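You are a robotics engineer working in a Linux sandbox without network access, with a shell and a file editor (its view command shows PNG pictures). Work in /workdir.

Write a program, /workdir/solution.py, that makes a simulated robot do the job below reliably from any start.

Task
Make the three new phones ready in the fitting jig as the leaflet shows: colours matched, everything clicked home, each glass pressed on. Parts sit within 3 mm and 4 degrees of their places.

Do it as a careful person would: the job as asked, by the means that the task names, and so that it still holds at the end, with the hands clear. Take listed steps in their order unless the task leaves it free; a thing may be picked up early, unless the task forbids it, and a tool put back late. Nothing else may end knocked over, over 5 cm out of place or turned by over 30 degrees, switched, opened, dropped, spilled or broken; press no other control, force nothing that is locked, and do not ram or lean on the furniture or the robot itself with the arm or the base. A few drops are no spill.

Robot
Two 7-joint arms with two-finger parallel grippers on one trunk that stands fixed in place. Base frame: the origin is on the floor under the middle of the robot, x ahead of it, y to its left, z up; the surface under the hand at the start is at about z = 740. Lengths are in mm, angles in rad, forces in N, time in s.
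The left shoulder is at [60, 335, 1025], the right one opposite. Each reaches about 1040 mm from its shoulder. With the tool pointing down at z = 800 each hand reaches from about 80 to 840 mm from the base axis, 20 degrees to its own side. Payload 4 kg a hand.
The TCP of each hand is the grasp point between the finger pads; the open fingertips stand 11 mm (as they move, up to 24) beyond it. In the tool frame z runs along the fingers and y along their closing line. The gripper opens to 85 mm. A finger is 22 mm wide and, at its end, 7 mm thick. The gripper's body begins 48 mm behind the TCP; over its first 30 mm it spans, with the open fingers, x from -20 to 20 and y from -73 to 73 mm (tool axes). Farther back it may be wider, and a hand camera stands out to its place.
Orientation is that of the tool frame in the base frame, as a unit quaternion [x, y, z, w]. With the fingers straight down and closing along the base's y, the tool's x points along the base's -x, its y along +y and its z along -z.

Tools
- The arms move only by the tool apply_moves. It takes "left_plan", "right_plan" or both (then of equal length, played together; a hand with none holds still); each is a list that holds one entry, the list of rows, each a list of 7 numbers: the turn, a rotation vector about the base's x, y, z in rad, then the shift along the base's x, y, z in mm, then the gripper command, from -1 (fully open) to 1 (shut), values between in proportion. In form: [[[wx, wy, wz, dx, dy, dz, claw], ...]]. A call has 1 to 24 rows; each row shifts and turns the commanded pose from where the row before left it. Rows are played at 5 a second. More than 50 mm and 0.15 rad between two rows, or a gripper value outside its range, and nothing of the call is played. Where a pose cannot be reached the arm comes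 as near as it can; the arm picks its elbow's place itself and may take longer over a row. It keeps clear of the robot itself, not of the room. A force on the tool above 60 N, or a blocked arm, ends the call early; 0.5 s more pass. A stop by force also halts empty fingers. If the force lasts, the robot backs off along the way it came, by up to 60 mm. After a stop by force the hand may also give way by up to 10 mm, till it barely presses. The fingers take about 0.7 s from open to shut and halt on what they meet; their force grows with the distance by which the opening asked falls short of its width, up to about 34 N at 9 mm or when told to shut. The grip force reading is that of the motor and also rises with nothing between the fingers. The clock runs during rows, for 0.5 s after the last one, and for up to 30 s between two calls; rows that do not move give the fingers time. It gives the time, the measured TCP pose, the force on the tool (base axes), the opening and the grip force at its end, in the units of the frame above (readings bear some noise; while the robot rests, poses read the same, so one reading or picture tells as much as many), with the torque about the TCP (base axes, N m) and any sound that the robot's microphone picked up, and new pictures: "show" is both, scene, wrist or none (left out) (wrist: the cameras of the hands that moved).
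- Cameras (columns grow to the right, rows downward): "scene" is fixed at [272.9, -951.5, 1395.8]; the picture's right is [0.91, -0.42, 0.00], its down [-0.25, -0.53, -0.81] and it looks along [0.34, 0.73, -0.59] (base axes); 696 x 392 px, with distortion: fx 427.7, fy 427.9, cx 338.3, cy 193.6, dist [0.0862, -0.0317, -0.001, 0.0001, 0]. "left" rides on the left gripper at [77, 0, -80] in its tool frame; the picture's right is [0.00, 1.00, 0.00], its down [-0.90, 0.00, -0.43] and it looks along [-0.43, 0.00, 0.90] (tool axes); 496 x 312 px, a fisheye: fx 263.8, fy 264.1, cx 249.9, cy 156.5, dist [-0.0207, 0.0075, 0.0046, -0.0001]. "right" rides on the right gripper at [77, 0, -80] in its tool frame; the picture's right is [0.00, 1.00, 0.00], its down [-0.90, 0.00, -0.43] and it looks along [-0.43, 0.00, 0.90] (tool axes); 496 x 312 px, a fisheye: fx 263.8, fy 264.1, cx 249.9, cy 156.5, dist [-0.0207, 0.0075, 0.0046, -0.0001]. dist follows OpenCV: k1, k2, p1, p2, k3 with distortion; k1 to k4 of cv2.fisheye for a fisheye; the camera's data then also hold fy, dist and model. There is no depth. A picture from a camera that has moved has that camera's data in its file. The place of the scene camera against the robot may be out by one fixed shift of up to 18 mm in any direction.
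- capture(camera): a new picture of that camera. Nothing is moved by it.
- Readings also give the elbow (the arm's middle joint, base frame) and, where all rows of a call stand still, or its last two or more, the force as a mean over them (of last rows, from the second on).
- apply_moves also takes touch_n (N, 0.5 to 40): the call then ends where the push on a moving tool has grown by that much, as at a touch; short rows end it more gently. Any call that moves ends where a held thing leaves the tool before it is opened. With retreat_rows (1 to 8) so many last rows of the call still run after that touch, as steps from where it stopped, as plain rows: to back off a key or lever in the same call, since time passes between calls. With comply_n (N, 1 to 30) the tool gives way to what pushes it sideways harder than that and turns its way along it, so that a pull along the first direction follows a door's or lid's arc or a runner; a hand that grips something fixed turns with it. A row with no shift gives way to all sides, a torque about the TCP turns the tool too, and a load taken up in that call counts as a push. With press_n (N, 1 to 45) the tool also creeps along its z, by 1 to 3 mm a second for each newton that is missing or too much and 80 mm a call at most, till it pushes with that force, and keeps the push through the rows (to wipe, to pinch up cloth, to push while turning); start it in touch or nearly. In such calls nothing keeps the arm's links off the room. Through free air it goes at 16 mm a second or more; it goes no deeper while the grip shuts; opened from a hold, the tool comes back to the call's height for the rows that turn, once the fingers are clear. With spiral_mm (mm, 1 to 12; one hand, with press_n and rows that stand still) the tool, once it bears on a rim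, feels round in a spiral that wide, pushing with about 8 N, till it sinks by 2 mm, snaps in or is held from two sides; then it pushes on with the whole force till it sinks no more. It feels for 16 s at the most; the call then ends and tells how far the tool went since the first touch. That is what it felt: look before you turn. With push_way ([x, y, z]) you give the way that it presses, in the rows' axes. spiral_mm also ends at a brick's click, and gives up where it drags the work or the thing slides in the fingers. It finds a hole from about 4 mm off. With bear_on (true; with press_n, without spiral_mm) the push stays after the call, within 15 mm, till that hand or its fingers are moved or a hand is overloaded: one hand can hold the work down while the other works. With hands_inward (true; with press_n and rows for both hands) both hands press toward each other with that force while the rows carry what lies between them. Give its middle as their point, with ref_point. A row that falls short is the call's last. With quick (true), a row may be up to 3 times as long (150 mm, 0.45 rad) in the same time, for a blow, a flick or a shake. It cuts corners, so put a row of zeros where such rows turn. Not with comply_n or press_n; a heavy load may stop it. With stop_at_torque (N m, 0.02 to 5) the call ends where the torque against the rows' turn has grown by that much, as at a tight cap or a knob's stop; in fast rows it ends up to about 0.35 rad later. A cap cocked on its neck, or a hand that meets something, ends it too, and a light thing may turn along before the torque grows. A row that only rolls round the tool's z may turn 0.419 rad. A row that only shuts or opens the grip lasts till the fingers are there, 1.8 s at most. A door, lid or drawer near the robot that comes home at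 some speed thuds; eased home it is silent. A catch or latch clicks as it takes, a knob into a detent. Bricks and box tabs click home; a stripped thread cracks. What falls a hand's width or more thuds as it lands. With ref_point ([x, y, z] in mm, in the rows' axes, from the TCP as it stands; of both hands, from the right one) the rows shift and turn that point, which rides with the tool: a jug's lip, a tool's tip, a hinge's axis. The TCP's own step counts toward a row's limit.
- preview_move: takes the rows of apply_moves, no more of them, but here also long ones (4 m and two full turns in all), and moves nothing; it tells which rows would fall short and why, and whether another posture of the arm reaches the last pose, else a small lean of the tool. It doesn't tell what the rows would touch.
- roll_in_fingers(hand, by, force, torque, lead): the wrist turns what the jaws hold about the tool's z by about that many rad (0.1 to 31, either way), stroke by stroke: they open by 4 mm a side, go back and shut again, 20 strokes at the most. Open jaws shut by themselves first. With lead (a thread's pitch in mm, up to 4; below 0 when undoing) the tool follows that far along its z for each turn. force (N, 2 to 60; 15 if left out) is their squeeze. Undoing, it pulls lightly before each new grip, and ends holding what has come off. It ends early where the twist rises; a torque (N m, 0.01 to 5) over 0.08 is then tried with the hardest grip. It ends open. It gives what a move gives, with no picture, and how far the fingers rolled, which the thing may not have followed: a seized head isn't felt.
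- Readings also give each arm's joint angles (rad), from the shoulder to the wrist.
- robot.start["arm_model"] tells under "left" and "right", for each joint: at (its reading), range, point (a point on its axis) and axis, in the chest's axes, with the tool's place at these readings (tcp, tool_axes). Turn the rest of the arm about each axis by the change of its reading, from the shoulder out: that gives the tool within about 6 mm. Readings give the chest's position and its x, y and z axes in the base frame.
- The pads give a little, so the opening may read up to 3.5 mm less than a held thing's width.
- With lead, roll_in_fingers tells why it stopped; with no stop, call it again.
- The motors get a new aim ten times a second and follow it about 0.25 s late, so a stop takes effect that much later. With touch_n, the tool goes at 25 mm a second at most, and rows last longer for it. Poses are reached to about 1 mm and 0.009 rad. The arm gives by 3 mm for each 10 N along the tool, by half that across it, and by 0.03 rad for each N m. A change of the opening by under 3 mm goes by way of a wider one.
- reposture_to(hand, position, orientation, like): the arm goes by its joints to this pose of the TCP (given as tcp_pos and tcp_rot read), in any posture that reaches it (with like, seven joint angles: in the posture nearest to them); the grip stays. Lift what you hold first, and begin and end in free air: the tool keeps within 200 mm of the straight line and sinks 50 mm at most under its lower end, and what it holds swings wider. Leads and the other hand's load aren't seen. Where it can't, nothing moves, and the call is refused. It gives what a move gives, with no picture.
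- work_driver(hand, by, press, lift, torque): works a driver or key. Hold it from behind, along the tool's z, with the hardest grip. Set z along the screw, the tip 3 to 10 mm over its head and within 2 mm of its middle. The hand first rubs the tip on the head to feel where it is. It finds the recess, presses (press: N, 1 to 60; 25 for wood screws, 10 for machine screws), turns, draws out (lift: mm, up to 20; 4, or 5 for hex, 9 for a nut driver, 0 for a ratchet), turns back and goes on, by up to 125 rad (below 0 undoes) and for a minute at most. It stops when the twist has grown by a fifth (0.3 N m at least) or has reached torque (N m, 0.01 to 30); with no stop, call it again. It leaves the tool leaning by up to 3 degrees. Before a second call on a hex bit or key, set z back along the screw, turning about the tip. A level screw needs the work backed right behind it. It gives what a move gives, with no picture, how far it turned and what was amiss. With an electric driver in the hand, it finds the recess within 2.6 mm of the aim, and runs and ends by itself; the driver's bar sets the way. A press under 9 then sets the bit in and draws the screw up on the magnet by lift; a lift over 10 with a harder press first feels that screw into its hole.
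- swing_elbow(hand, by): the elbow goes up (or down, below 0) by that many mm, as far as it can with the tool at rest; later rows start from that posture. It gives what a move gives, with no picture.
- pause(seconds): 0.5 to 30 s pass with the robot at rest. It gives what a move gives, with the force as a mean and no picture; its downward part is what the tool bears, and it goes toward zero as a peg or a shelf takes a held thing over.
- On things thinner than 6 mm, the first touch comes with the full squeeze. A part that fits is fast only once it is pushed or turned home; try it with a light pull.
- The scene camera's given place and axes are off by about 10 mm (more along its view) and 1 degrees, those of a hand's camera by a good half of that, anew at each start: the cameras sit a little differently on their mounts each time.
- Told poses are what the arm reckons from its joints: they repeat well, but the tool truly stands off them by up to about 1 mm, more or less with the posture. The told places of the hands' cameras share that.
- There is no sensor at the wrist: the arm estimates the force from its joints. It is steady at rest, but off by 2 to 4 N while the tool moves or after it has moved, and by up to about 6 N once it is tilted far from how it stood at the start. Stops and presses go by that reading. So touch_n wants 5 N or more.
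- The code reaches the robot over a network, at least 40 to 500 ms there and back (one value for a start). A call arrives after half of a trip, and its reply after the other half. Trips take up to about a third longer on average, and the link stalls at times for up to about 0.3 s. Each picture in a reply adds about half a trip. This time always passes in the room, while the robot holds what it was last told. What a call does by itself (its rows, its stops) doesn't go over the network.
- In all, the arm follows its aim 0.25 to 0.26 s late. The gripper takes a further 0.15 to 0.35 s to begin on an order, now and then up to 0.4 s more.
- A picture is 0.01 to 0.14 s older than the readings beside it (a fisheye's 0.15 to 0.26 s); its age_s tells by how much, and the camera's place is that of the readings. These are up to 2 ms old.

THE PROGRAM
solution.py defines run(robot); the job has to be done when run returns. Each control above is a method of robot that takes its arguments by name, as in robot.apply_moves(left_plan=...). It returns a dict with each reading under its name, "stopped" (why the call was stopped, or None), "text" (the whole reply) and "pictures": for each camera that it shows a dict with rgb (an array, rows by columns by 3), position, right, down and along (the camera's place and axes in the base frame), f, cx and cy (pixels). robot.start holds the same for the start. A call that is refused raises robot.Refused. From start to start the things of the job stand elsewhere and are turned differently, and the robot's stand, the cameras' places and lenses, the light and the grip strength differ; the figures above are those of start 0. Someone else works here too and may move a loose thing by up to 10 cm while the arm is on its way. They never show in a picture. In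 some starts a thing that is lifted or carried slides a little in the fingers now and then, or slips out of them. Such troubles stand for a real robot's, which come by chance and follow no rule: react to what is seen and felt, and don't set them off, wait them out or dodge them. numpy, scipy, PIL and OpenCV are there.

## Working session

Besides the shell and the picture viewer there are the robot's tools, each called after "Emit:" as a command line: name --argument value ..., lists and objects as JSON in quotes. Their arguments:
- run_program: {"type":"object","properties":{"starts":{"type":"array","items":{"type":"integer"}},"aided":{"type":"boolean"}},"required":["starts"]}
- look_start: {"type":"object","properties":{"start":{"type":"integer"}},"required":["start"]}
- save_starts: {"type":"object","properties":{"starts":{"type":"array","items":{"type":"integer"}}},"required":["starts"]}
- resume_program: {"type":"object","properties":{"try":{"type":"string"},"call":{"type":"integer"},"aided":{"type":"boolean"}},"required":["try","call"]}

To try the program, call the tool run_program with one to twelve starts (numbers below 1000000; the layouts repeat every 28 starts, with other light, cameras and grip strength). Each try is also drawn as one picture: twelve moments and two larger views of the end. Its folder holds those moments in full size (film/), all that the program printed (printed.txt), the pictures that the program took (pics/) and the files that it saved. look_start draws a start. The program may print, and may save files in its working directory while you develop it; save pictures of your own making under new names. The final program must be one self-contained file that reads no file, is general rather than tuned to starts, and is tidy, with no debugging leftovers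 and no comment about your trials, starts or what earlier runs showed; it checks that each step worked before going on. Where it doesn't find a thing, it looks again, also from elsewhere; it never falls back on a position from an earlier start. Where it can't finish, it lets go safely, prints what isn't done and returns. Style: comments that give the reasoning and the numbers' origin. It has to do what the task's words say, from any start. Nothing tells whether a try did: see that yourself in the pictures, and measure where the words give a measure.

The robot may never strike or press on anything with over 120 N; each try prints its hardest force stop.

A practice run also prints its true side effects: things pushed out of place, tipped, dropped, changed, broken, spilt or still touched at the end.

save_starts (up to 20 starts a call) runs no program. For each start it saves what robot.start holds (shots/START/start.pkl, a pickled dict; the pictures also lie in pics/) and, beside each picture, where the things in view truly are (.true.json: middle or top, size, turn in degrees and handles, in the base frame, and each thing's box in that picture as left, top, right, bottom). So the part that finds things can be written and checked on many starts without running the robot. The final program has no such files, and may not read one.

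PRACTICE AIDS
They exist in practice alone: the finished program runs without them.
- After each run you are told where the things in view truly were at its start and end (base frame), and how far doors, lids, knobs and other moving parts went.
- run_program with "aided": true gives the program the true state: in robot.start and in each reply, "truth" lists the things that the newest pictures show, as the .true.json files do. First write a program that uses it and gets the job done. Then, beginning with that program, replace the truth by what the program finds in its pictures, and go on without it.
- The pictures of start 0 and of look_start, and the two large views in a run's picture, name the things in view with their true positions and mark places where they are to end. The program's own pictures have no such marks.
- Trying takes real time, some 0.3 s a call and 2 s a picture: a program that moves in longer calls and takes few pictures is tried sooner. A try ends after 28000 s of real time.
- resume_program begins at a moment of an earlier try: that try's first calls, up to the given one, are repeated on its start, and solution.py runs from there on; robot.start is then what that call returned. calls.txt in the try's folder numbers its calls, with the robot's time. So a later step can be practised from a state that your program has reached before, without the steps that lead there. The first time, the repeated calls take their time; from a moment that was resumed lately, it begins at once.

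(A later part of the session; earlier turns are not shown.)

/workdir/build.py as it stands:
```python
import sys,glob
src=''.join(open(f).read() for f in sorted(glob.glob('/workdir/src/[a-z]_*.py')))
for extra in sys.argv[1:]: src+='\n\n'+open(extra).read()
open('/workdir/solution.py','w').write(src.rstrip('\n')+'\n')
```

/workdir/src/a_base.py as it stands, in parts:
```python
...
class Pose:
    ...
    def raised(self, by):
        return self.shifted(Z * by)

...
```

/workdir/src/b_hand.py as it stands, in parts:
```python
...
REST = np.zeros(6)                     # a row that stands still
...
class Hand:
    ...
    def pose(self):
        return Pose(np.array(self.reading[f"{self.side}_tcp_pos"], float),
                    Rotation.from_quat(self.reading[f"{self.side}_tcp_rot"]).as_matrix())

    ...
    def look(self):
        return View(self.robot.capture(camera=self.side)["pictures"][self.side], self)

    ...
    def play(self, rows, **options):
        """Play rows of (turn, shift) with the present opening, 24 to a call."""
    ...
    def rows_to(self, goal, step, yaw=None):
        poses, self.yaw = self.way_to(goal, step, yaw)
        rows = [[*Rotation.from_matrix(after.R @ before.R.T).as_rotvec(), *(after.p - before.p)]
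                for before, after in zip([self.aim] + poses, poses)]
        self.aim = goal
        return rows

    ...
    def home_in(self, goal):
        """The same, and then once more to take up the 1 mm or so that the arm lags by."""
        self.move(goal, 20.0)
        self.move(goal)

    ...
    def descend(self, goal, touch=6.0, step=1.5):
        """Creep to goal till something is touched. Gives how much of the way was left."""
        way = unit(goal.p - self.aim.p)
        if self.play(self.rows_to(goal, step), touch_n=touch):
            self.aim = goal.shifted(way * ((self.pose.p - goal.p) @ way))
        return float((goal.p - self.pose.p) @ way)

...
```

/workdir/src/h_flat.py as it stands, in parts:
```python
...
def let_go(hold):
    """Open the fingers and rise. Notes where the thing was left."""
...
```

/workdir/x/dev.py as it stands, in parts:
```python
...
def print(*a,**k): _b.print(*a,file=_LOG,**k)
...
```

```bash
cd /workdir; cat src/c_view.py src/f_buttons.py; cat x/load.py
```

```text
# ---------------------------------------------------------------- pictures

# Hue as a direction in the plane of log(red/green) and log(blue/green), with the table's
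# colour at the origin: (middle, half the range), read off histograms of the pictures.
HUES = {"pink": (0.55, 0.45), "blue": (2.35, 0.40), "teal": (3.22, 0.26),
        "green": (3.85, 0.36), "orange": (5.7, 0.62)}
COLOURS = ("pink", "blue", "green")


def sample(image, uv):
    """Bilinear values of an image at pixel positions of any shape."""
    flat = uv.reshape(-1, 2).astype(np.float32)
    padded = np.concatenate([flat, np.zeros((-len(flat) % 512, 2), np.float32)]).reshape(-1, 512, 2)
    values = cv2.remap(image, padded, None, cv2.INTER_LINEAR, borderMode=cv2.BORDER_CONSTANT)
    return values.reshape(-1, *image.shape[2:])[:len(flat)].reshape(uv.shape[:-1] + image.shape[2:])


class View:
    """A hand camera's picture, with the pose and the opening of the hand that took it."""

    def __init__(self, picture, hand):
        self.picture, self.hand = picture, hand
        self.tool, self.opening = hand.pose, hand.width
        u, _, v = np.linalg.svd(np.array([picture[k] for k in ("right", "down", "along")], float).T)
        self.told = Pose(np.array(picture["position"], float), u @ v)
        self.features, self.cameras = {}, {}

    @property
    def camera(self):
        key = self.hand.mount.tobytes()
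        if key not in self.cameras:
            self.cameras = {key: self.told.varied(self.hand.mount)}
        return self.cameras[key]

    def project(self, points, camera=None):
        """Pixels of points, by the fisheye model of OpenCV."""
        q = (camera or self.camera).local(points)
        off_axis = np.hypot(q[..., 0], q[..., 1]) + 1e-9
        theta = np.minimum(np.arctan2(off_axis, q[..., 2]), 1.5)
        lens = self.picture
        scale = theta * np.polyval([*lens["dist"][3::-1], 1.0], theta ** 2) / off_axis
        return q[..., :2] * scale[..., None] * [lens["f"], lens["fy"]] + [lens["cx"], lens["cy"]]

    @cached_property
    def clear(self):
        """1 where the picture shows the room, 0 on its border and on the hand's own fingers."""
        mask = np.zeros(self.picture["rgb"].shape[:2], np.float32)
        mask[3:-3, 3:-3] = 1
        inner, tip = self.opening / 2, tip_reach(self.opening)
        finger = [(12, inner - 1, tip + 1), (12, inner + 9, tip + 1), (12, inner + 17, tip - 10),
                  (14, inner + 20, tip - 40), (12, inner - 1, tip - 40)]
        links = [(18, max(inner - 6, 0), tip - 40), (18, inner + 28, tip - 39), (18, inner + 40, tip - 60),
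                 (18, 66, -70), (18, max(inner - 30, 0), -70)]
        for solid, side in product((finger, links), (1, -1)):
            corners = [(x * end, y * side, z) for x, y, z in solid for end in (1, -1)]
            hull = cv2.convexHull(self.project(self.tool.place(corners)).round().astype(np.int32))
            cv2.fillConvexPoly(mask, hull, 0.0)
        return mask

    @cached_property
    def rgb(self):
        """The picture with the table's colour as (1, 1, 1); the 4 tames the grain in the dark."""
        smooth = cv2.GaussianBlur(self.picture["rgb"].astype(np.float32), (0, 0), 0.6)
        return ((smooth + 4) / (self.hand.white + 4)).astype(np.float32)

    @cached_property
    def chroma(self):
        """Saturation and hue. Shade scales all three channels alike and so changes neither."""
        log = np.log(self.rgb)
        red, blue = log[..., 0] - log[..., 1], log[..., 2] - log[..., 1]
        return np.hypot(red, blue), np.arctan2(blue, red)

    def feature(self, name):
        """An image that is high on things of that colour, on the jig's grey pads, or on edges;
        "light" and "dark" are log brightness."""
        if name not in self.features:
            saturation, hue = self.chroma
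            if name in HUES:
                middle, half = HUES[name]
                image = (ramp(saturation, 0.14, 0.34) * ramp(abs(wrap(hue - middle)), half + 0.1, half - 0.1)
                         * ramp(self.rgb.max(2), 0.15, 0.25))
            elif name == "pad":
                image = 1 - ramp(saturation, 0.2, 0.8)
            elif name == "edges":
                log = cv2.GaussianBlur(np.log(self.rgb), (0, 0), 0.8)
                slope = np.linalg.norm(np.dstack([cv2.Sobel(log, -1, *order) / 8 for order in ((1, 0), (0, 1))]), axis=2)
                image = np.tanh(slope / (4 * np.median(slope[self.clear > 0]) + 0.01))
            else:
                image = np.log(self.rgb.mean(2)) * {"light": 1, "dark": -1}[name]
            self.features[name] = image
        return self.features[name]

    def chart(self, name, points):
        """A feature at points in the room, and whether the camera has a fair view of them."""
        uv, eye = self.project(points), self.camera.p
        steep = flat_distance(points, eye) < 1.6 * (eye[2] - points[..., 2])
        return sample(self.feature(name), uv), steep & (sample(self.clear, uv) > 0.99)

    def table_colour(self):
        """The commonest colour of the picture: a median, drawn to the pixels of like hue."""
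        pixels = self.picture["rgb"][self.clear > 0] + 4.0
        white = np.median(pixels, axis=0)
        for limit in (0.3, 0.15, 0.08):
            white = np.median(pixels[np.ptp(np.log(pixels / white), axis=1) < limit], axis=0)
        return white - 4


class Survey:
    """Several pictures as one: each point is taken from the nearest camera that sees it."""

    def __init__(self, views):
        self.views = views

    def chart(self, name, points):
        values, seen = map(np.array, zip(*(view.chart(name, points) for view in self.views)))
        distances = np.array([np.linalg.norm(points - view.camera.p, axis=-1) for view in self.views])
        nearest = np.where(seen, distances, np.inf).argmin(0)
        return np.take_along_axis(values, nearest[None], 0)[0], seen.any(0)

    def views_of(self, point):
        """The picture that shows most of what lies round a point, and the nearest of those."""
        area = level_grid(point, 70, 70, 14.0)
        return [max(self.views, key=lambda view: view.chart("light", area)[1].mean()
                    - np.linalg.norm(view.camera.p - point) / 500)]


def level_grid(centre, half_x, half_y, step):
    """Points of a level plane through centre, rows along x and columns along y."""
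    xs, ys = np.arange(-half_x, half_x + 1e-6, step), np.arange(-half_y, half_y + 1e-6, step)
    return np.stack(np.broadcast_arrays(xs[:, None], ys[None, :], 0.0), axis=-1) + centre


# ---------------------------------------------------------------- fitting edges

@dataclass
class Edge:
    """Points along an edge of a thing, in its own frame; the normals point outward.

    The feature is high on the inner side, or, with `line`, only on the edge itself.
    """
    feature: str
    points: np.ndarray
    normals: np.ndarray
    tangents: np.ndarray = None        # level edges need none
    line: bool = False
    least: float = 0.25                # the smallest step of the feature that counts

    def __post_init__(self):
        if self.tangents is None:
            self.tangents = np.cross(Z, self.normals)

    def only(self, keep):
        return replace(self, points=self.points[keep], normals=self.normals[keep], tangents=self.tangents[keep])


def wall_edge(feature, points, normals, height, eye, **more):
    """An upright wall's silhouette: its foot where the eye sees the wall, else its rim."""
    hidden = ((eye - points) * normals).sum(1) < 0
    return Edge(feature, points + height * hidden[:, None] * Z, normals, **more)


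def box_edge(feature, low, high, eye, step):
    """A box's silhouette: the edges between a face that the eye sees and one that it doesn't."""
    ends, axes, found = np.array([low, high], float), np.eye(3), []
    for k, p, q in product(range(3), (0, 1), (0, 1)):
        i, j = (k + 1) % 3, (k + 2) % 3
        faces = (2 * p - 1) * axes[i], (2 * q - 1) * axes[j]
        corner = ends[p, i] * axes[i] + ends[q, j] * axes[j]
        if ((eye - corner) @ faces[0] > 0) != ((eye - corner) @ faces[1] > 0):
            found += [(corner + t * axes[k], unit(faces[0] + faces[1]), axes[k])
                      for t in np.arange(ends[0, k] + step, ends[1, k] - step / 2, step)]
    return Edge(feature, *np.array(found).transpose(1, 0, 2))


@dataclass
class Matches:
    """Points of an edge, and where a picture shows it across each of them."""
    view: View
    points: np.ndarray
    target: np.ndarray
    across: np.ndarray
    found: np.ndarray
    visible: np.ndarray

    def misses(self, pose, camera=None):
        return ((self.view.project(pose.place(self.points), camera) - self.target) * self.across).sum(1)


def match_edge(view, edge, pose, radius):
    """Search the picture across an edge, `radius` pixels each way from where it is expected."""
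    uv, ahead, outside = view.project(pose.place([edge.points, edge.points + 0.5 * edge.tangents,
                                                  edge.points + 0.5 * edge.normals]))
    along = unit(ahead - uv)
    across = along[:, ::-1] * [-1, 1]
    across *= np.sign(((outside - uv) * across).sum(1))[:, None]
    steps = np.arange(-radius - 3, radius + 3.1, 0.5)
    spots = (uv[:, None, None] + steps[:, None, None] * across[:, None, None]
             + np.array([-1.0, 0.0, 1.0])[:, None] * along[:, None, None])
    profile = sample(view.feature(edge.feature), spots).mean(2)
    clear = cv2.erode(sample(view.clear, spots[:, :, 1]), np.ones((1, 9))) > 0.99
    if edge.line:
        # Of two clear lines the nearer one wins, not the brighter one.
        rise = profile - np.maximum(np.roll(profile, 4, 1), np.roll(profile, -4, 1))
        strength = np.minimum(rise, 2.5 * edge.least) + 0.2 * edge.least * np.tanh(5 * rise)
    else:
        rise = np.roll(profile, 3, 1) - np.roll(profile, -3, 1)
        strength = np.minimum(rise, 4 * edge.least) + 0.1 * rise
    score = strength * clear * (abs(steps) <= radius) * (1 - 0.4 * (steps / radius) ** 2)
    rows, best = np.arange(len(uv)), score.argmax(1).clip(6, len(steps) - 7)
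    # The features are not linear in the light, so the edge's exact place is taken from the
    # colours themselves: the middle of their change from the inner side to the outer one.
    colours = sample(view.rgb, spots).mean(2)[rows[:, None], best[:, None] + np.arange(-5, 6)]
    if edge.line:
        grey = colours.mean(2)[:, 1:-1]
        weight = np.maximum(grey - np.maximum(grey[:, :1], grey[:, -1:]), 0)
    else:
        change = (colours[:, 2:] - colours[:, :-2]) * unit(colours[:, 8] - colours[:, 2])[:, None]
        weight = np.maximum(change.sum(2), 0) ** 2
    offset = steps[best] + (weight @ np.arange(-2, 2.1, 0.5)) / (weight.sum(1) + 1e-9)
    return Matches(view, edge.points, uv + offset[:, None] * across, across,
                   score[rows, best] > edge.least, clear[:, len(steps) // 2])


def robust_step(misses, spread, start, tolerance):
    """Parameters that make misses(parameters) small, drawn toward zero by their spread."""
    value, spread = np.array(start, float), np.asarray(spread, float)
    for _ in range(4):
        now = misses(value)
        slopes = np.stack([(misses(value + 0.1 * axis) - now) / 0.1 for axis in np.eye(len(value))], 1)
        weights = 1 / (1 + (now / tolerance) ** 2) ** 2
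        normal = slopes.T @ (slopes * weights[:, None]) + np.diag(spread ** -2)
        value -= np.linalg.solve(normal, slopes.T @ (weights * now) + value * spread ** -2)
    return value


def fit_edges(thing, guess, views, spread, radii=(10, 6, 3, 2)):
    """The pose near guess at which a thing's edges lie on those in the pictures, and the share
    of their visible points that do. `spread` tells how far it may be off on each of its axes."""
    change = np.zeros(6)
    for radius in radii:
        now = guess.varied(change)
        matches = [match_edge(view, edge, now, radius)
                   for view in views for edge in thing.edges(now.local(view.camera.p)) if len(edge.points)]

        def misses(six):
            pose = guess.varied(six)
            return np.concatenate([m.misses(pose)[m.found] for m in matches])

        change = robust_step(misses, spread, change, 0.5 * radius)
    visible = sum(m.visible.sum() for m in matches)
    total = sum(len(m.points) for m in matches)
    return guess.varied(change), (abs(misses(change)) < 1.0).sum() / max(visible, 0.5 * total)


# ---------------------------------------------------------------- the strap buttons
# A button is a cylinder, 14 wide and 14 high, on a pin 6 long; its strap, a loop of 4 mm
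# cord, leaves it 10 under the top. Its frame lies in the cylinder's middle, with z toward
# the top and x toward the strap.

BUTTON_RADIUS, BUTTON_HALF, PIN = 7.0, 7.0, 6.0
BEARINGS = 12                          # directions that edges are sorted into


def edge_maps(view):
    """For each direction, how clearly an edge across it runs through each pixel (0 to 1).

    Any change of colour or shade counts, as a button may lie in a case of its own colour.
    """
    log = cv2.GaussianBlur(np.log(view.rgb), (0, 0), 0.7)
    du, dv = (cv2.Sobel(log, -1, *order, ksize=3) / 8 for order in ((1, 0), (0, 1)))
    angles = np.arange(BEARINGS) * np.pi / BEARINGS
    across = np.array([np.linalg.norm(np.cos(a) * du + np.sin(a) * dv, axis=2) for a in angles], np.float32)
    strongest = across.max(0)
    grain = 2.5 * np.median(strongest[view.clear > 0]) + 0.01
    scale = cv2.dilate(strongest, np.ones((3, 3))) + grain
    return np.maximum(across - 0.7 * np.roll(across, BEARINGS // 2, 0), 0) / scale


class ButtonView:
    """Scores guesses of a button's pose against one picture."""

    def __init__(self, view, colour):
        # Glare can wash a button's top out and shift its hue toward that of the light.
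        saturation, hue = view.chroma
        washed = (ramp(view.rgb.max(2), 0.9, 1.1) * ramp(saturation, 0.08, 0.16)
                  * ramp(abs(wrap(hue - HUES[colour][0])), 0.9, 0.7))
        self.view, self.colour = view, np.maximum(view.feature(colour), washed)
        self.edges = np.concatenate(edge_maps(view))    # stacked, so that one look-up serves all
        self.depth = cv2.distanceTransform((cv2.blur(self.colour, (3, 3)) > 0.3).astype(np.uint8), cv2.DIST_L2, 3)

    def lens(self, centres):
        """Pixels of the centres, pixels per mm round them, and unit vectors to the camera."""
        uv = self.view.project(centres[:, None] + np.vstack([np.zeros(3), np.eye(3)]))
        return uv[:, 0], uv[:, 1:] - uv[:, :1], unit(self.view.camera.p - centres)

    def edge_at(self, uv, tangent):
        bearing = np.round((np.arctan2(tangent[..., 1], tangent[..., 0]) / np.pi + 0.5) * BEARINGS) % BEARINGS
        rows = len(self.colour)
        return sample(self.edges, np.stack([uv[..., 0], uv[..., 1].clip(0, rows - 1) + rows * bearing], -1))

    def blob(self, centres):
        """Whether the picture shows each centre, and how well it is ringed by edges; -1 where
        the colour doesn't fill a disc round it, as on a bare cord."""
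        uv, slopes, _ = self.lens(centres)
        scale = np.linalg.norm(slopes, axis=(1, 2)) / np.sqrt(2)
        angles = np.arange(16) * np.pi / 8
        ring = np.stack([np.cos(angles), np.sin(angles)], 1)
        ringed = np.max([self.edge_at(uv[:, None] + radius * scale[:, None, None] * ring, ring[:, ::-1] * [-1, 1])
                         for radius in (7.0, 8.0, 9.0, 10.0)], 0).mean(1)
        return sample(self.view.clear, uv) > 0.99, np.where(sample(self.depth, uv) > 3.2 * scale, ringed, -1)

    def score(self, centres, axes):
        """How much of each cylinder's outline and rim is seen, less what speaks against it."""
        uv, slopes, to_eye = self.lens(centres)
        facing = (axes * to_eye).sum(1, keepdims=True)
        near = axes * np.where(facing < 0, -1, 1)       # toward the end whose face is seen
        side = unit(np.cross(near, to_eye) + 1e-6)
        front = np.cross(side, near)
        a, s, f = (np.einsum("ni,nij->nj", vector, slopes)[:, None] for vector in (near, side, front))
        uv = uv[:, None]

        def rim(angles, end, radius=BUTTON_RADIUS):
            cos, sin = np.cos(angles)[:, None], np.sin(angles)[:, None]
            return uv + end * a + radius * (cos * f + sin * s), cos * s - sin * f

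        steps = np.linspace(-5, 5, 5)[:, None]
        parts = [rim((np.arange(20) + 0.5) * np.pi / 10, BUTTON_HALF),
                 rim((np.arange(10) - 4.5) * np.pi / 10, -BUTTON_HALF),
                 *((uv + steps * a + way * BUTTON_RADIUS * s, a + 0 * steps) for way in (1, -1))]
        points, tangents = (np.concatenate(column, 1) for column in zip(*parts))
        # Each point counts by the length of edge that it stands for.
        lengths = np.linalg.norm(tangents, axis=2) * np.r_[[BUTTON_RADIUS * np.pi / 10] * 30, [2.5] * 10]
        weights = lengths * (sample(self.view.clear, points) > 0.99)
        outline = (self.edge_at(points, tangents) * weights).sum(1) / np.maximum(weights.sum(1), 0.7 * lengths.sum(1))
        ring = np.arange(8) * np.pi / 4
        inside = np.concatenate([rim(ring, end, 5.0)[0] for end in (5.5, -5.5)], 1)
        foreign = ((1 - sample(self.colour, inside)) * sample(self.view.clear, inside)).mean(1)
        outside = np.concatenate([rim(ring[:5] - np.pi / 2 + (end > 0) * np.pi, end, 9.5)[0] for end in (8.5, -8.5)], 1)
        apart = ((1 - sample(self.colour, outside)) * sample(self.view.clear, outside)).mean(1)
        return outline - 0.5 * foreign + 0.12 * apart


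def axes_to_try():
    """Directions about 17 degrees apart, from upright to level."""
    return np.array([np.cos(tilt) * Z + np.sin(tilt) * heading(2 * np.pi * k / count)
                     for tilt, count in zip(np.linspace(0, np.pi / 2, 6), (1, 6, 12, 17, 20, 21))
                     for k in range(count)])


def polish_button(scorers, centre, axis):
    """Climb to the best score in ever smaller steps. Gives score, centre and axis."""
    moves = np.array(list(product((0, -1, 1), repeat=5)), float)
    for step in (1.0, 1.0, 0.6, 0.6, 0.35, 0.35, 0.2):
        first = unit(np.cross(axis, X + 0.3 * Y + 0.1 * Z))
        centres = centre + step * moves[:, :3]
        axes = unit(axis + 0.13 * step * moves[:, 3:] @ np.array([first, np.cross(axis, first)]))
        scores = np.mean([scorer.score(centres, axes) for scorer in scorers], 0)
        scores -= 0.05 * np.maximum(TABLE + BUTTON_RADIUS - 1 - centres[:, 2], 0)    # not into the table
        centre, axis = centres[scores.argmax()], axes[scores.argmax()]
    return scores.max(), centre, axis


def button_frame(views, colour, centre, axis):
    """Tell the top from the pin's end, and find the side on which the strap leaves."""
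    axis = axis * (1 if axis[2] >= 0 else -1)
    frame = Pose(centre, turn(swing(Z, axis)))
    ring = np.array([heading(a) for a in np.arange(24) * np.pi / 12])

    def least(feature, points):
        """What all pictures agree on; in some, the button itself hides a point."""
        values, seen = map(np.array, zip(*(view.chart(feature, frame.place(points)) for view in views)))
        return np.where(seen.any(0), np.where(seen, values, np.inf).min(0), 0)

    def cord(end):
        along = np.mean([least(colour, radius * ring + 3.5 * end * Z) for radius in (9.5, 11.0, 13.0)], 0)
        return np.convolve(np.tile(along, 3), np.hanning(7) / 3, "same")[24:48]

    def pin(end):
        stem = np.array([end * (BUTTON_HALF + t) * Z for t in (2.0, 3.0, 4.0, 5.0)])
        beside = 4.5 * frame.R.T @ unit(np.cross(axis, Z + 0.01 * X))
        dark = np.array([[view.chart("dark", frame.place(stem + way * beside))[0].mean() for way in (0, 1, -1)]
                         for view in views])
        return np.mean(dark[:, 0] - dark[:, 1:].max(1))

    # A button that isn't lying flat stands on its pin, unless the pin shows on top.
    upside_down = pin(1) > 0.25 if frame.tilt < 1.2 else pin(1) + cord(1).max() > pin(-1) + cord(-1).max()
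    strap = frame.R @ ring[cord(1 if upside_down else -1).argmax()]
    axis = -axis if upside_down else axis
    return Pose(centre, np.column_stack([strap, np.cross(axis, strap), axis]))


def find_button(views, colour, near, reach, avoid=()):
    """The pose of the button of that colour within `reach` of a point, and its score.

    It is not looked for at the points in `avoid`, such as a case's eyelet, which looks alike.
    """
    scorers = [ButtonView(view, colour) for view in views]
    level = level_grid([*near[:2], 0], reach, reach, 1.5).reshape(-1, 3)
    centres = np.concatenate([level + z * Z for z in np.arange(TABLE + 7, TABLE + 42, 2.0)])
    for point in avoid:
        centres = centres[np.linalg.norm(centres - point, axis=1) > 9]
    # Cheap tests first: the colour in every picture, then edges all round.
    pixels = [view.project(centres) for view in views]
    seen = np.array([sample(view.clear, uv) > 0.99 for view, uv in zip(views, pixels)])
    coloured = np.array([sample(scorer.colour, uv) > 0.3 for scorer, uv in zip(scorers, pixels)])
    centres = centres[(coloured | ~seen).all(0) & (seen.sum(0) >= 2)]
    if len(centres) == 0:
        return None, 0.0
    seen, ringed = map(np.array, zip(*(scorer.blob(centres) for scorer in scorers)))
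    centres = centres[np.argsort(-(ringed * seen).sum(0))[:500]]
    axes = axes_to_try()
    pairs = np.repeat(centres, len(axes), 0), np.tile(axes, (len(centres), 1))
    scores = np.mean([scorer.score(*pairs) for scorer in scorers], 0)
    tries = []
    for _ in range(6):
        best = scores.argmax()
        tries.append(polish_button(scorers, pairs[0][best], pairs[1][best]))
        alike = (np.linalg.norm(pairs[0] - pairs[0][best], axis=1) < 5) & (abs(pairs[1] @ pairs[1][best]) > 0.85)
        scores[alike] = -9
    score, centre, axis = max(tries, key=lambda found: found[0])
    return button_frame(views, colour, centre, axis), score


import glob,pickle,os,sys,time
exec(''.join(open(f).read() for f in sorted(glob.glob('/workdir/src/[a-z]_*.py'))))
np.set_printoptions(precision=1,suppress=True,linewidth=170)
class _R: pass
def load(d,only=None):
    D=[pickle.load(open(f,'rb')) for f in sorted(glob.glob(d+'/p[0-9]*.pkl'))]
    H={};V=[]
    for n,x in enumerate(D):
        s=x['side']
        if s not in H:
            r=_R(); r.start=x['reading']; h=H[s]=Hand(r,s)
            last=[y for y in D if y['side']==s][-1]
            h.mount,h.white=last['mount'],last['white']; h.jig=last['jig'] and Pose(*last['jig'])
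            if h.jig: h.leaflet=Pose.level(h.jig.p[0]+195,h.jig.p[1],TABLE)
        H[s].reading=x['reading']; v=View(x['pic'],H[s]); v.tag=x['tag']; v.truth=x['truth'] or []; v.by=x['by']; v.n=n; v.time=x['reading']['time']; V.append(v)
    return H,V
RUNS=sorted(glob.glob('/workdir/runs/01[23]_start*'))
def bgr(v,gain=1.0): return np.clip(v.picture['rgb'][:,:,::-1]*(gain*140/v.hand.white[::-1]),0,255).astype(np.uint8).copy()
def tile(ims,cols,out='/workdir/v/m.png'):
    h=max(i.shape[0] for i in ims); w=max(i.shape[1] for i in ims); rows=(len(ims)+cols-1)//cols
    M=np.zeros((rows*h,cols*w,3),np.uint8)
    for k,i in enumerate(ims):
        if i.ndim==2: i=cv2.cvtColor(i.astype(np.uint8),cv2.COLOR_GRAY2BGR)
        M[k//cols*h:k//cols*h+i.shape[0],k%cols*w:k%cols*w+i.shape[1]]=i
    cv2.imwrite(out,M)
def crop(v,p,half=40,scale=3,pts=(),gain=1.0,text=None):
    c=v.project(np.array(p,float)); im=bgr(v,gain)
    M=np.array([[-scale,0,scale*(half+c[0])],[0,-scale,scale*(half+c[1])]],float)
    n=int(2*half*scale); o=cv2.warpAffine(im,M,(n,n),flags=cv2.INTER_CUBIC)
    for P,col in pts:
        uv=P if P.shape[-1]==2 else v.project(P)
        for u in uv@M[:,:2].T+M[:,2]: cv2.circle(o,(int(u[0]*8),int(u[1]*8)),6,col,-1,cv2.LINE_AA,3)
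    if text: cv2.putText(o,text,(2,12),0,0.42,(0,255,255),1)
    return o
def mosaic(V,step=1.5,z=745):
    G=level_grid([590,-60,z],310,640,step); best=np.full(G.shape[:2],1e9); out=np.zeros(G.shape,np.uint8)
    for v in V:
        uv=v.project(G); d=np.linalg.norm(G-v.camera.p,axis=-1); d[sample(v.clear,uv)<0.99]=1e9
        m=d<best; out[m]=sample(bgr(v),uv)[m]; best=np.minimum(best,d)
    return out[::-1,::-1].copy()
def room_of(H,V):
    room=Room.__new__(Room); room.hands=[H['left'],H['right']]; room.hand=H['left']
    room.stands,room.loose,room.blanks=[],[],[]; room.straps={c:Strap(c) for c in COLOURS}; room.seated={c:[] for c in COLOURS}
    cal=[v for v in V if v.tag=='cal']; sv=[v for v in V if v.tag=='survey']
    room.survey=Survey(sv); room.bays=dict(zip(COLOURS,BAYS)); room.holder=find_holder(cal); l=find_leaflet(cal+sv,room.holder)
    for h in room.hands: h.leaflet=h.jig@l
    return room
```

```bash
cd /workdir; cat runs/014_start36/log.txt | cut -c1-420 | head -70
```

```text
== park pink t=70.4 pic 24
   p24 button score 0.59 near [670.   35.5] [668.2  33.5 754.1] y-75.5 t13.4| true-est [-1.7  0.1 -1.2] yaw -77 tilt 8
   plan left pick 13 put 0 goal [694.4  69.6 757. ] y0.0 t0.0
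   took w14.1
      >> l t 133.4 [696.2  72.5 787.9] ['TOUCH']
      >> l t 146.4 [694.5  68.2 780.5] ['the left tool went since the first touch: [-1.8, -4.5, -7.5]', 'stopped in row 5 (left hand): it sank and bears again, or is held from two sides; the commanded pose is now the measured one']
   release [693.   64.5 756.3] y0.2 t0.5 F [-0.5, 1.4, 0.8] w13.5 heard ''
   p30 find False pink case [552.1 203.6 740. ] y2.0 t0.0 | true-est [ 0.4  1.2 -0.5] yaw 2 tilt 0
   p28 button score 0.60 near [693.   64.5] [694.   65.2 758.9] y-14.9 t5.3| true-est [-1.2  0.  -1.9] yaw -11 tilt 0
   plan left pick 5 put 0 goal [694.4  69.6 757. ] y0.0 t0.0
   took w14.1
      >> l t 185.9 [695.3  69.3 789.7] ['TOUCH']
      >> l t 203.1 [699.   75.4 784.6] ['the left tool went since the first touch: [3.4, 6.1, -4.7]']
   release [699.   75.2 760.4] y-0.5 t0.5 F [-4.5, -2.2, 8.2] w14.4 heard ''
   p34 find False pink case [552.1 203.6 740. ] y2.0 t0.0 | true-est [ 0.4  1.2 -0.5] yaw 2 tilt 0
   p32 button score 0.61 near [698.9  75.2] [696.5  73.1 758.4] y15.1 t4.5| true-est [-0.7  1.  -1.4] yaw 10 tilt 0
   plan left pick 4 put 0 goal [694.4  69.6 757. ] y0.0 t0.0
   took w14.1
      >> l t 239.5 [693.7  68.9 788.2] ['TOUCH']
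      >> l t 248.6 [695.6  78.6 779.9] ['the left tool went since the first touch: [1.6, 9.5, -8.2]', 'stopped in row 5 (left hand): it sank and bears again, or is held from two sides; the commanded pose is now the measured one']
   release [695.7  78.4 755.7] y0.2 t0.5 F [0.0, 0.8, -1.1] w13.5 heard ''
   p38 find False pink case [552.1 203.6 740. ] y2.0 t0.0 | true-est [ 0.4  1.2 -0.5] yaw 2 tilt 0
   p36 button score 0.57 near [695.7  78.4] [697.1  78.4 758.2] y-15.0 t4.9| true-est [-1.3 -0.3 -1.2] yaw -13 tilt 0
   plan left pick 4 put 0 goal [694.4  69.6 757. ] y0.0 t0.0
   took w14.1
      >> l t 283.8 [695.1  69.8 788. ] ['TOUCH']
      >> l t 301.0 [700.8  73.6 780.4] ['the left tool went since the first touch: [5.6, 3.7, -7.7]']
   release [700.7  73.6 756.2] y0.5 t0.2 F [-5.8, 6.2, 8.5] w13.5 heard ''
Setback: the pink strap would not stand in the holder.
== park pink t=307.8 pic 40
   p42 find False pink case [552.1 203.6 740. ] y2.0 t0.0 | true-est [ 0.4  1.2 -0.5] yaw 2 tilt 0
   p40 button score 0.53 near [701.6  72.9] [699.1  75.1 760.4] y0.2 t54.0| true-est [-0.5 -0.3 -0.6] yaw -6 tilt 52
   plan left pick 19 put 37 goal [694.4  69.6 757. ] y0.0 t0.0
   took w14.1
      >> l t 342.4 [685.8  66.4 787. ] ['TOUCH']
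      >> l t 359.8 [689.7  73.9 782.5] ['the left tool went since the first touch: [3.8, 7.3, -4.4]']
   release [698.8  76.5 760.1] y-0.8 t0.6 F [-2.0, 0.3, 4.0] w13.5 heard ''
   p46 find False pink case [552.1 203.6 740. ] y2.0 t0.0 | true-est [ 0.4  1.2 -0.5] yaw 2 tilt 0
   p44 button score 0.62 near [698.8  76.5] [699.2  78.6 758.2] y-30.0 t2.5| true-est [-0.3  0.4 -1.2] yaw -29 tilt 0
   plan left pick 2 put 0 goal [694.4  69.6 757. ] y0.0 t0.0
   took w13.5
      >> l t 394.8 [695.1  69.7 788.7] ['TOUCH']
      >> l t 411.9 [692.6  63.1 783. ] ['the left tool went since the first touch: [-2.7, -6.3, -5.4]']
   release [693.   62.8 758.8] y0.1 t1.1 F [4.3, -0.8, 5.5] w13.5 heard ''
   p50 find False pink case [552.1 203.6 740. ] y2.0 t0.0 | true-est [ 0.4  1.2 -0.5] yaw 2 tilt 0
   p48 button score 0.54 near [693.   62.8] [692.4  56.  760.6] y-1.6 t51.4| true-est [-1.   0.1 -0.7] yaw 0 tilt 51
   plan right pick 17 put 37 goal [694.1  68.9 757. ] y0.0 t0.0
   took w13.5
      >> r t 458.8 [685.2  73.2 786.3] ['TOUCH']
      >> r t 475.9 [691.2  70.4 782. ] ['the right tool went since the first touch: [5.8, -2.7, -4.1]']
   release [699.8  66.4 759.7] y-1.3 t0.9 F [3.5, 3.6, 6.9] w13.5 heard ''
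Traceback (most recent call last):
  File "solution.py", line 2025, in run
    try: _run(robot)
         ~~~~^^^^^^^
  File "solution.py", line 1933, in run
    assemble(room, undone)
    ~~~~~~~~^^^^^^^^^^^^^^
  File "solution.py", line 1919, in assemble
    clear_straps(room)
    ~~~~~~~~~~~~^^^^^^
  File "solution.py", line 1909, in clear_straps
    if persist(room, 5, park_strap, colour) is not False:
       ~~~~~~~^^^^^^^^^^^^^^^^^^^^^^^^^^^^^
  File "solution.py", line 1890, in persist
    return step(room, *arguments) is not False
           ~~~~^^^^^^^^^^^^^^^^^^
  File "solution.py", line 1997, in g
    r=f(*a,**k)
  File "solution.py", line 1805, in park_strap
```

```bash
cd /workdir; cat > x/exp_holder.py <<'EOF'
class _Done(Exception): pass
_cnt=[0]
def set_button(hold, goal, push=0.0):
    hand, tool = hold.hand, goal @ hold.grip
    hand.home_in(tool.raised(14))
    F=lambda: hand.reading[hand.side+'_wrist_force']
    print('   over', hand.pose.p-tool.p, F())
    hand.look()
    _cnt[0]+=1
    if _cnt[0]==1:
        for z in range(13,-3,-1):
            hand.play(hand.rows_to(tool.raised(z),5)+[REST,REST])
            print('   z',z,hand.pose.p-tool.p,F())
    else:
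        for k in range(4):
            left=hand.descend(tool.raised(-2),touch=5,step=1.0)
            print('   descend',k,left,hand.pose.p-tool.p,F())
            if k==0: print(hand.reading['text'])
            if left<3: break
    let_go(hold)
    if _cnt[0]==3: raise _Done()
_run2=run
def run(robot):
    try: _run2(robot)
    except _Done: pass
EOF
python3 build.py x/dev.py x/trace.py x/exp_holder.py
```

```text
(no output)
```

Emit:
run_program --starts '[36,35]' --aided true

```text
start 36: the program ran to its end; ended at 287 s after 162 calls; force stops 0; side effects: none; picture: runs/015_start36/film.png
truly, at the start (base frame, mm): compact case middle [560.0, 205.0, 743.0], turned -88.0 degrees; screen glass middle [704.0, -203.0, 757.0], turned 94.0 degrees; compact case middle [552.0, 415.0, 743.0], turned -81.0 degrees; screen glass middle [679.0, -432.0, 757.0], turned 164.0 degrees; compact case middle [458.0, 306.0, 743.0], turned -105.0 degrees; screen glass middle [792.0, -437.0, 755.0], turned -99.0 degrees; compact phone middle [712.0, 373.0, 755.0], turned -90.0 degrees; front bumper middle [550.0, -255.0, 754.0], turned -95.0 degrees; strap button middle [667.0, 33.0, 750.0], turned -167.0 degrees; compact phone middle [712.0, 285.0, 755.0], turned -90.0 degrees; front bumper middle [543.0, -344.0, 754.0], turned -95.0 degrees; strap button middle [765.0, -72.0, 747.0], turned -112.0 degrees; compact phone middle [712.0, 197.0, 755.0], turned -90.0 degrees; front bumper middle [536.0, -434.0, 754.0], turned -95.0 degrees; strap button middle [377.0, 118.0, 750.0], turned 24.0 degrees; phone rest middle [712.0, 285.0, 745.0], turned -90.0 degrees
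truly, at the end (base frame, mm): compact case middle [560.0, 205.0, 743.0], turned -88.0 degrees; screen glass middle [704.0, -203.0, 757.0], turned 94.0 degrees; compact case middle [552.0, 415.0, 743.0], turned -81.0 degrees; screen glass middle [679.0, -432.0, 757.0], turned 164.0 degrees; compact case middle [458.0, 306.0, 743.0], turned -105.0 degrees; screen glass middle [792.0, -437.0, 755.0], turned -99.0 degrees; compact phone middle [712.0, 373.0, 755.0], turned -90.0 degrees; front bumper middle [550.0, -255.0, 754.0], turned -95.0 degrees; strap button middle [695.0, 70.0, 754.0], turned -90.0 degrees; compact phone middle [712.0, 285.0, 755.0], turned -90.0 degrees; front bumper middle [543.0, -344.0, 754.0], turned -95.0 degrees; strap button middle [694.0, -17.0, 756.0], turned -68.0 degrees; compact phone middle [712.0, 197.0, 755.0], turned -90.0 degrees; front bumper middle [536.0, -434.0, 754.0], turned -95.0 degrees; strap button middle [694.0, -101.0, 754.0], turned -99.0 degrees; hand strap middle [744.0, -104.0, 745.0]

start 35: the program ran to its end; ended at 305 s after 158 calls; force stops 0; side effects: none; picture: runs/015_start35/film.png
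truly, at the start (base frame, mm): compact case middle [554.0, 143.0, 743.0], turned -88.0 degrees; screen glass middle [720.0, -280.0, 757.0], turned -91.0 degrees; compact case middle [534.0, 357.0, 743.0], turned -80.0 degrees; screen glass middle [728.0, -391.0, 757.0], turned 7.0 degrees; compact case middle [494.0, 247.0, 743.0], turned -80.0 degrees; screen glass middle [714.0, -507.0, 754.0], turned -106.0 degrees; compact phone middle [714.0, 357.0, 755.0], turned -92.0 degrees; front bumper middle [395.0, -215.0, 754.0], turned -70.0 degrees; strap button middle [431.0, -12.0, 750.0], turned -107.0 degrees; compact phone middle [711.0, 269.0, 755.0], turned -92.0 degrees; front bumper middle [427.0, -300.0, 754.0], turned -70.0 degrees; strap button middle [663.0, -183.0, 754.0], turned -35.0 degrees; compact phone middle [709.0, 181.0, 755.0], turned -92.0 degrees; front bumper middle [458.0, -384.0, 754.0], turned -70.0 degrees; strap button middle [380.0, 60.0, 750.0], turned -5.0 degrees; hand strap middle [481.0, -22.0, 752.0]
truly, at the end (base frame, mm): compact case middle [554.0, 143.0, 743.0], turned -88.0 degrees; screen glass middle [720.0, -280.0, 757.0], turned -91.0 degrees; compact case middle [534.0, 357.0, 743.0], turned -80.0 degrees; screen glass middle [728.0, -391.0, 757.0], turned 7.0 degrees; compact case middle [494.0, 247.0, 743.0], turned -80.0 degrees; screen glass middle [714.0, -507.0, 754.0], turned -106.0 degrees; compact phone middle [714.0, 357.0, 755.0], turned -92.0 degrees; front bumper middle [395.0, -215.0, 754.0], turned -70.0 degrees; strap button middle [693.0, 20.0, 754.0], turned -91.0 degrees; compact phone middle [711.0, 269.0, 755.0], turned -92.0 degrees; front bumper middle [427.0, -300.0, 754.0], turned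 -70.0 degrees; strap button middle [693.0, -64.0, 754.0], turned -93.0 degrees; compact phone middle [709.0, 181.0, 755.0], turned -92.0 degrees; front bumper middle [458.0, -384.0, 754.0], turned -70.0 degrees; strap button middle [693.0, -150.0, 754.0], turned -92.0 degrees; hand strap middle [743.0, -151.0, 745.0]
```

```bash
cd /workdir; for s in 36 35; do grep -v "find False" runs/015_start$s/log.txt | grep -v -E "^(left|right)_(joint|elbow|torque|tcp_rot|grasp)|chest|joints allow" | cut -c1-260; done
```

```text
== park pink t=71.2 pic 24
   p24 button score 0.60 near [670.  34.] [668.9  32.  750.9] y-75.8 t13.6| true-est [-2.4  1.4  2. ] yaw -77 tilt 8
   plan left pick 13 put 0 goal [694.4  70.3 757. ] y0.0 t0.0
   took w15.6
   over [-0.2 -0.2 13.9] [-1.8, 2.0, -1.5]
   z 13 [ 0.2 -0.1 12.8] [-2.1, 1.9, -1.0]
   z 12 [ 0.2  0.  13. ] [-2.1, 1.9, -1.4]
   z 11 [ 0.2 -0.3 11.6] [-0.4, 1.5, -0.3]
   z 10 [ 0.4  0.  10.6] [-0.7, 1.2, -0.3]
   z 9 [ 0.2 -0.1  9.4] [-1.4, 0.4, -0.4]
   z 8 [ 0.1 -0.1  8.6] [-1.9, 0.0, 0.8]
   z 7 [0.2 0.  7.5] [-1.5, 0.3, 1.9]
   z 6 [-0.   0.1  6.9] [-1.7, 0.2, 0.4]
   z 5 [-0.  -0.2  5.6] [-0.8, 0.4, -0.7]
   z 4 [0.2 0.  4.6] [-1.5, 0.1, 0.2]
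   z 3 [ 0.1 -0.2  4. ] [-1.8, 0.2, 0.2]
   z 2 [-0.1 -0.2  3.9] [-2.5, 0.9, 2.0]
   z 1 [-0.  -0.2  3.9] [-2.3, 1.0, 2.9]
   z 0 [ 0.2 -0.2  3.8] [-3.0, 1.5, 4.8]
   z -1 [ 0.6 -0.3  3.7] [-3.2, 1.8, 5.8]
   z -2 [ 1.  -0.6  3. ] [-2.3, 2.1, 6.7]
   release [695.4  69.7 760. ] y0.0 t0.1 F [-2.3, 2.1, 6.7] w15.6 heard ''
   p29 button score 0.58 near [695.4  69.8] [695.2  70.6 759.6] y15.1 t3.9| true-est [-0.4 -0.5 -2.6] yaw 0 tilt 0
== park blue t=174.8 pic 32
   p32 button score 0.53 near [764.5 -71. ] [761.3 -71.7 750.5] y-35.7 t41.8| true-est [ 1.7  0.  -1.3] yaw -22 tilt 53
   plan left pick 26 put 11 goal [693.2 -14.7 757.9] y30.2 t8.0
   took w13.5
   over [-1.  -0.6 13.4] [-1.3, 1.2, -0.8]
      >> l t 223.7 [690.3 -15.8 789.6] ['TOUCH']
   descend 0 8.803782764217612 [ 1.2 -0.4  6.9] [0.5, 0.7, 0.8]
time: 223.7
left_tcp_pos: [690.3, -15.8, 789.6]
left_wrist_force: [0.5, 0.7, 0.8]
left_gripper_width: 13.5
right_tcp_pos: [360.7, -520.1, 999.6]
right_wrist_force: [2.1, -1.5, -0.8]
right_gripper_width: 85.2
stopped in row 12 (left hand): the force on the tool changed by as much as was asked; the commanded pose now lies on the row's line, as far along as the tool got
      >> l t 225.3 [690.2 -15.9 789.6] ['TOUCH']
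   descend 1 8.814153524795254 [ 1.1 -0.5  6.9] [-0.8, 0.5, 0.7]
      >> l t 226.9 [690.1 -15.9 789.6] ['TOUCH']
   descend 2 8.820550052544135 [ 1.  -0.5  6.9] [-0.7, 0.8, 0.5]
      >> l t 228.5 [690.  -16.  789.5] ['TOUCH']
   descend 3 8.73120476673914 [ 0.9 -0.6  6.8] [-0.3, 0.0, 0.8]
   release [694.1 -15.2 764.7] y29.9 t8.0 F [-0.3, 0.0, 0.8] w13.5 heard ''
   p37 button score 0.51 near [694.1 -15.2] [693.7 -17.8 759.8] y12.9 t21.7| true-est [-0.2 -0.2 -1. ] yaw 22 tilt 20
== park green t=238.0 pic 40
   p42 find True green case [449.9 306.9 741. ] y-11.2 t3.5 | true-est [ 0.5  0.5 -1.1] yaw -15 tilt 0
   p40 button score 0.60 near [376. 127.] [377.1 116.9 754.5] y119.9 t5.2| true-est [-0.3  1.3 -1.6] yaw 114 tilt 0
   plan right pick 5 put 0 goal [ 693.7 -100.5  757. ] y0.0 t0.0
   took w14.1
   over [ 0.5 -0.4 13.7] [0.2, -1.0, -0.5]
      >> r t 278.8 [ 693.2 -100.3  788.3] ['TOUCH']
   descend 0 9.070915743472861 [-0.5  0.2  7.1] [1.5, -0.9, -0.4]
time: 278.8
left_tcp_pos: [359.6, 519.2, 1000.0]
left_wrist_force: [-1.6, 1.5, -0.3]
left_gripper_width: 85.2
right_tcp_pos: [693.2, -100.3, 788.3]
right_wrist_force: [1.5, -0.9, -0.4]
right_gripper_width: 14.1
stopped in row 12 (right hand): the force on the tool changed by as much as was asked; the commanded pose now lies on the row's line, as far along as the tool got
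      >> r t 280.6 [ 693.3 -100.5  787.6] ['TOUCH']
   descend 1 8.38003362951277 [-0.4 -0.   6.4] [1.5, -1.3, -1.4]
      >> r t 282.3 [ 693.5 -100.5  787.8] ['TOUCH']
   descend 2 8.58660801147087 [-0.2 -0.   6.6] [0.6, -1.5, -1.2]
      >> r t 284.1 [ 693.3 -100.6  787.4] ['TOUCH']
   descend 3 8.182769507971367 [-0.4 -0.1  6.2] [0.5, -1.9, -2.5]
   release [ 693.4 -100.6  763.2] y-0.1 t0.2 F [0.5, -1.9, -2.5] w14.1 heard ''
Traceback (most recent call last):
  File "solution.py", line 2025, in run
    try: _run(robot)
         ~~~~^^^^^^^
  File "solution.py", line 1933, in run
    assemble(room, undone)
    ~~~~~~~~^^^^^^^^^^^^^^
  File "solution.py", line 1919, in assemble
    clear_straps(room)
    ~~~~~~~~~~~~^^^^^^
  File "solution.py", line 1909, in clear_straps
    if persist(room, 5, park_strap, colour) is not False:
       ~~~~~~~^^^^^^^^^^^^^^^^^^^^^^^^^^^^^
  File "solution.py", line 1890, in persist
    return step(room, *arguments) is not False
           ~~~~^^^^^^^^^^^^^^^^^^
  File "solution.py", line 1997, in g
    r=f(*a,**k)
  File "solution.py", line 1813, in park_strap
    set_button(*plan)
    ~~~~~~~~~~^^^^^^^
  File "solution.py", line 2050, in set_button
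    if _cnt[0]==3: raise _Done()
                   ^^^^^^^^^^^^^
<run_path>._Done

== park blue t=86.0 pic 24
   p24 button score 0.64 near [ 667. -179.] [ 664.  -184.2  757. ] y60.6 t13.1| true-est [-0.3  1.2 -0.1] yaw 55 tilt 17
   plan right pick 5 put 7 goal [693.7 -65.8 757. ] y0.0 t0.0
   took w14.1
   over [-0.2  0.1 14.1] [-1.6, -0.5, 0.5]
   z 13 [ 0.7  0.3 12.8] [-1.7, 0.1, 0.8]
   z 12 [ 0.5  0.2 11.5] [-2.1, 0.6, 1.4]
   z 11 [ 0.5  0.3 10.6] [-2.0, 0.5, 1.5]
   z 10 [0.5 0.2 9.9] [-1.8, -0.1, 1.8]
   z 9 [0.5 0.3 8.6] [-1.9, 0.0, 1.8]
   z 8 [0.3 0.3 7.4] [-1.9, 0.1, 1.7]
   z 7 [0.5 0.1 6.4] [-1.4, 0.3, 2.1]
   z 6 [0.5 0.2 5.5] [-1.1, 0.4, 2.2]
   z 5 [0.7 0.  5. ] [-0.8, 0.1, 3.5]
   z 4 [0.6 0.  5. ] [-0.7, 0.1, 4.6]
   z 3 [ 0.9 -0.2  4.4] [0.6, 0.0, 4.9]
   z 2 [ 0.8 -0.1  2.5] [1.6, -0.3, 4.0]
   z 1 [0.9 0.  1.2] [1.6, 0.0, 4.3]
   z 0 [0.9 0.  1.2] [1.4, -0.2, 4.7]
   z -1 [0.8 0.1 1.2] [1.0, -0.3, 6.1]
   z -2 [0.8 0.1 1.2] [0.5, -0.5, 7.4]
   release [694.6 -65.8 758.2] y-0.2 t0.5 F [0.5, -0.5, 7.4] w14.1 heard ''
   p29 button score 0.66 near [694.6 -65.8] [693.7 -65.8 757.4] y0.1 t5.2| true-est [-1.   1.8 -0.4] yaw -3 tilt 0
== park pink t=193.4 pic 32
   p32 button score 0.65 near [433. -11.] [431.2 -12.7 753.1] y-15.0 t4.4| true-est [-0.5  0.7 -0.2] yaw -17 tilt 0
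   plan right pick 11 put 7 goal [693.7  19.2 757. ] y0.0 t0.0
   took w14.1
   over [ 0.4 -0.1 14. ] [-1.2, -0.5, 1.3]
      >> r t 239.4 [691.1  18.9 781.6] ['TOUCH']
   descend 0 2.576598098800624 [ 0.1 -0.1  0.6] [-0.7, -0.5, 3.1]
time: 239.4
left_tcp_pos: [360.2, 520.3, 1000.5]
left_wrist_force: [1.2, -1.4, 0.4]
left_gripper_width: 85.1
right_tcp_pos: [691.1, 18.9, 781.6]
right_wrist_force: [-0.7, -0.5, 3.1]
right_gripper_width: 14.1
stopped in row 16 (right hand): the force on the tool changed by as much as was asked; the commanded pose now lies on the row's line, as far along as the tool got
   release [693.9  19.  757.6] y-0.2 t0.3 F [-0.7, -0.5, 3.1] w14.1 heard ''
   p37 button score 0.63 near [693.9  19. ] [693.1  19.  757.9] y0.0 t3.7| true-est [-0.3  1.  -0.9] yaw -1 tilt 0
== park green t=253.9 pic 40
   p40 button score 0.69 near [382.  61.] [380.1  59.5 753.4] y90.0 t2.9| true-est [-0.2  0.5 -0.4] yaw 85 tilt 1
   plan right pick 2 put 0 goal [ 693.6 -150.8  757. ] y0.0 t0.0
   took w14.1
   over [-0.  -0.3 13.8] [-2.0, 1.4, 1.1]
      >> r t 302.6 [ 694.7 -150.5  782.2] ['TOUCH']
   descend 0 2.991796217828563 [1.1 0.3 1. ] [-1.1, 1.0, 2.5]
time: 302.6
left_tcp_pos: [359.6, 519.8, 999.8]
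left_wrist_force: [1.4, -0.1, 0.2]
left_gripper_width: 85.1
right_tcp_pos: [694.7, -150.5, 782.2]
right_wrist_force: [-1.1, 1.0, 2.5]
right_gripper_width: 14.1
stopped in row 16 (right hand): the force on the tool changed by as much as was asked; the commanded pose now lies on the row's line, as far along as the tool got
   release [ 694.6 -150.3  758. ] y-0.0 t0.5 F [-1.1, 1.0, 2.5] w14.1 heard ''
Traceback (most recent call last):
  File "solution.py", line 2025, in run
    try: _run(robot)
         ~~~~^^^^^^^
  File "solution.py", line 1933, in run
    assemble(room, undone)
    ~~~~~~~~^^^^^^^^^^^^^^
  File "solution.py", line 1919, in assemble
    clear_straps(room)
    ~~~~~~~~~~~~^^^^^^
  File "solution.py", line 1909, in clear_straps
    if persist(room, 5, park_strap, colour) is not False:
       ~~~~~~~^^^^^^^^^^^^^^^^^^^^^^^^^^^^^
  File "solution.py", line 1890, in persist
    return step(room, *arguments) is not False
           ~~~~^^^^^^^^^^^^^^^^^^
  File "solution.py", line 1997, in g
    r=f(*a,**k)
  File "solution.py", line 1813, in park_strap
    set_button(*plan)
    ~~~~~~~~~~^^^^^^^
  File "solution.py", line 2050, in set_button
    if _cnt[0]==3: raise _Done()
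                   ^^^^^^^^^^^^^
<run_path>._Done
```

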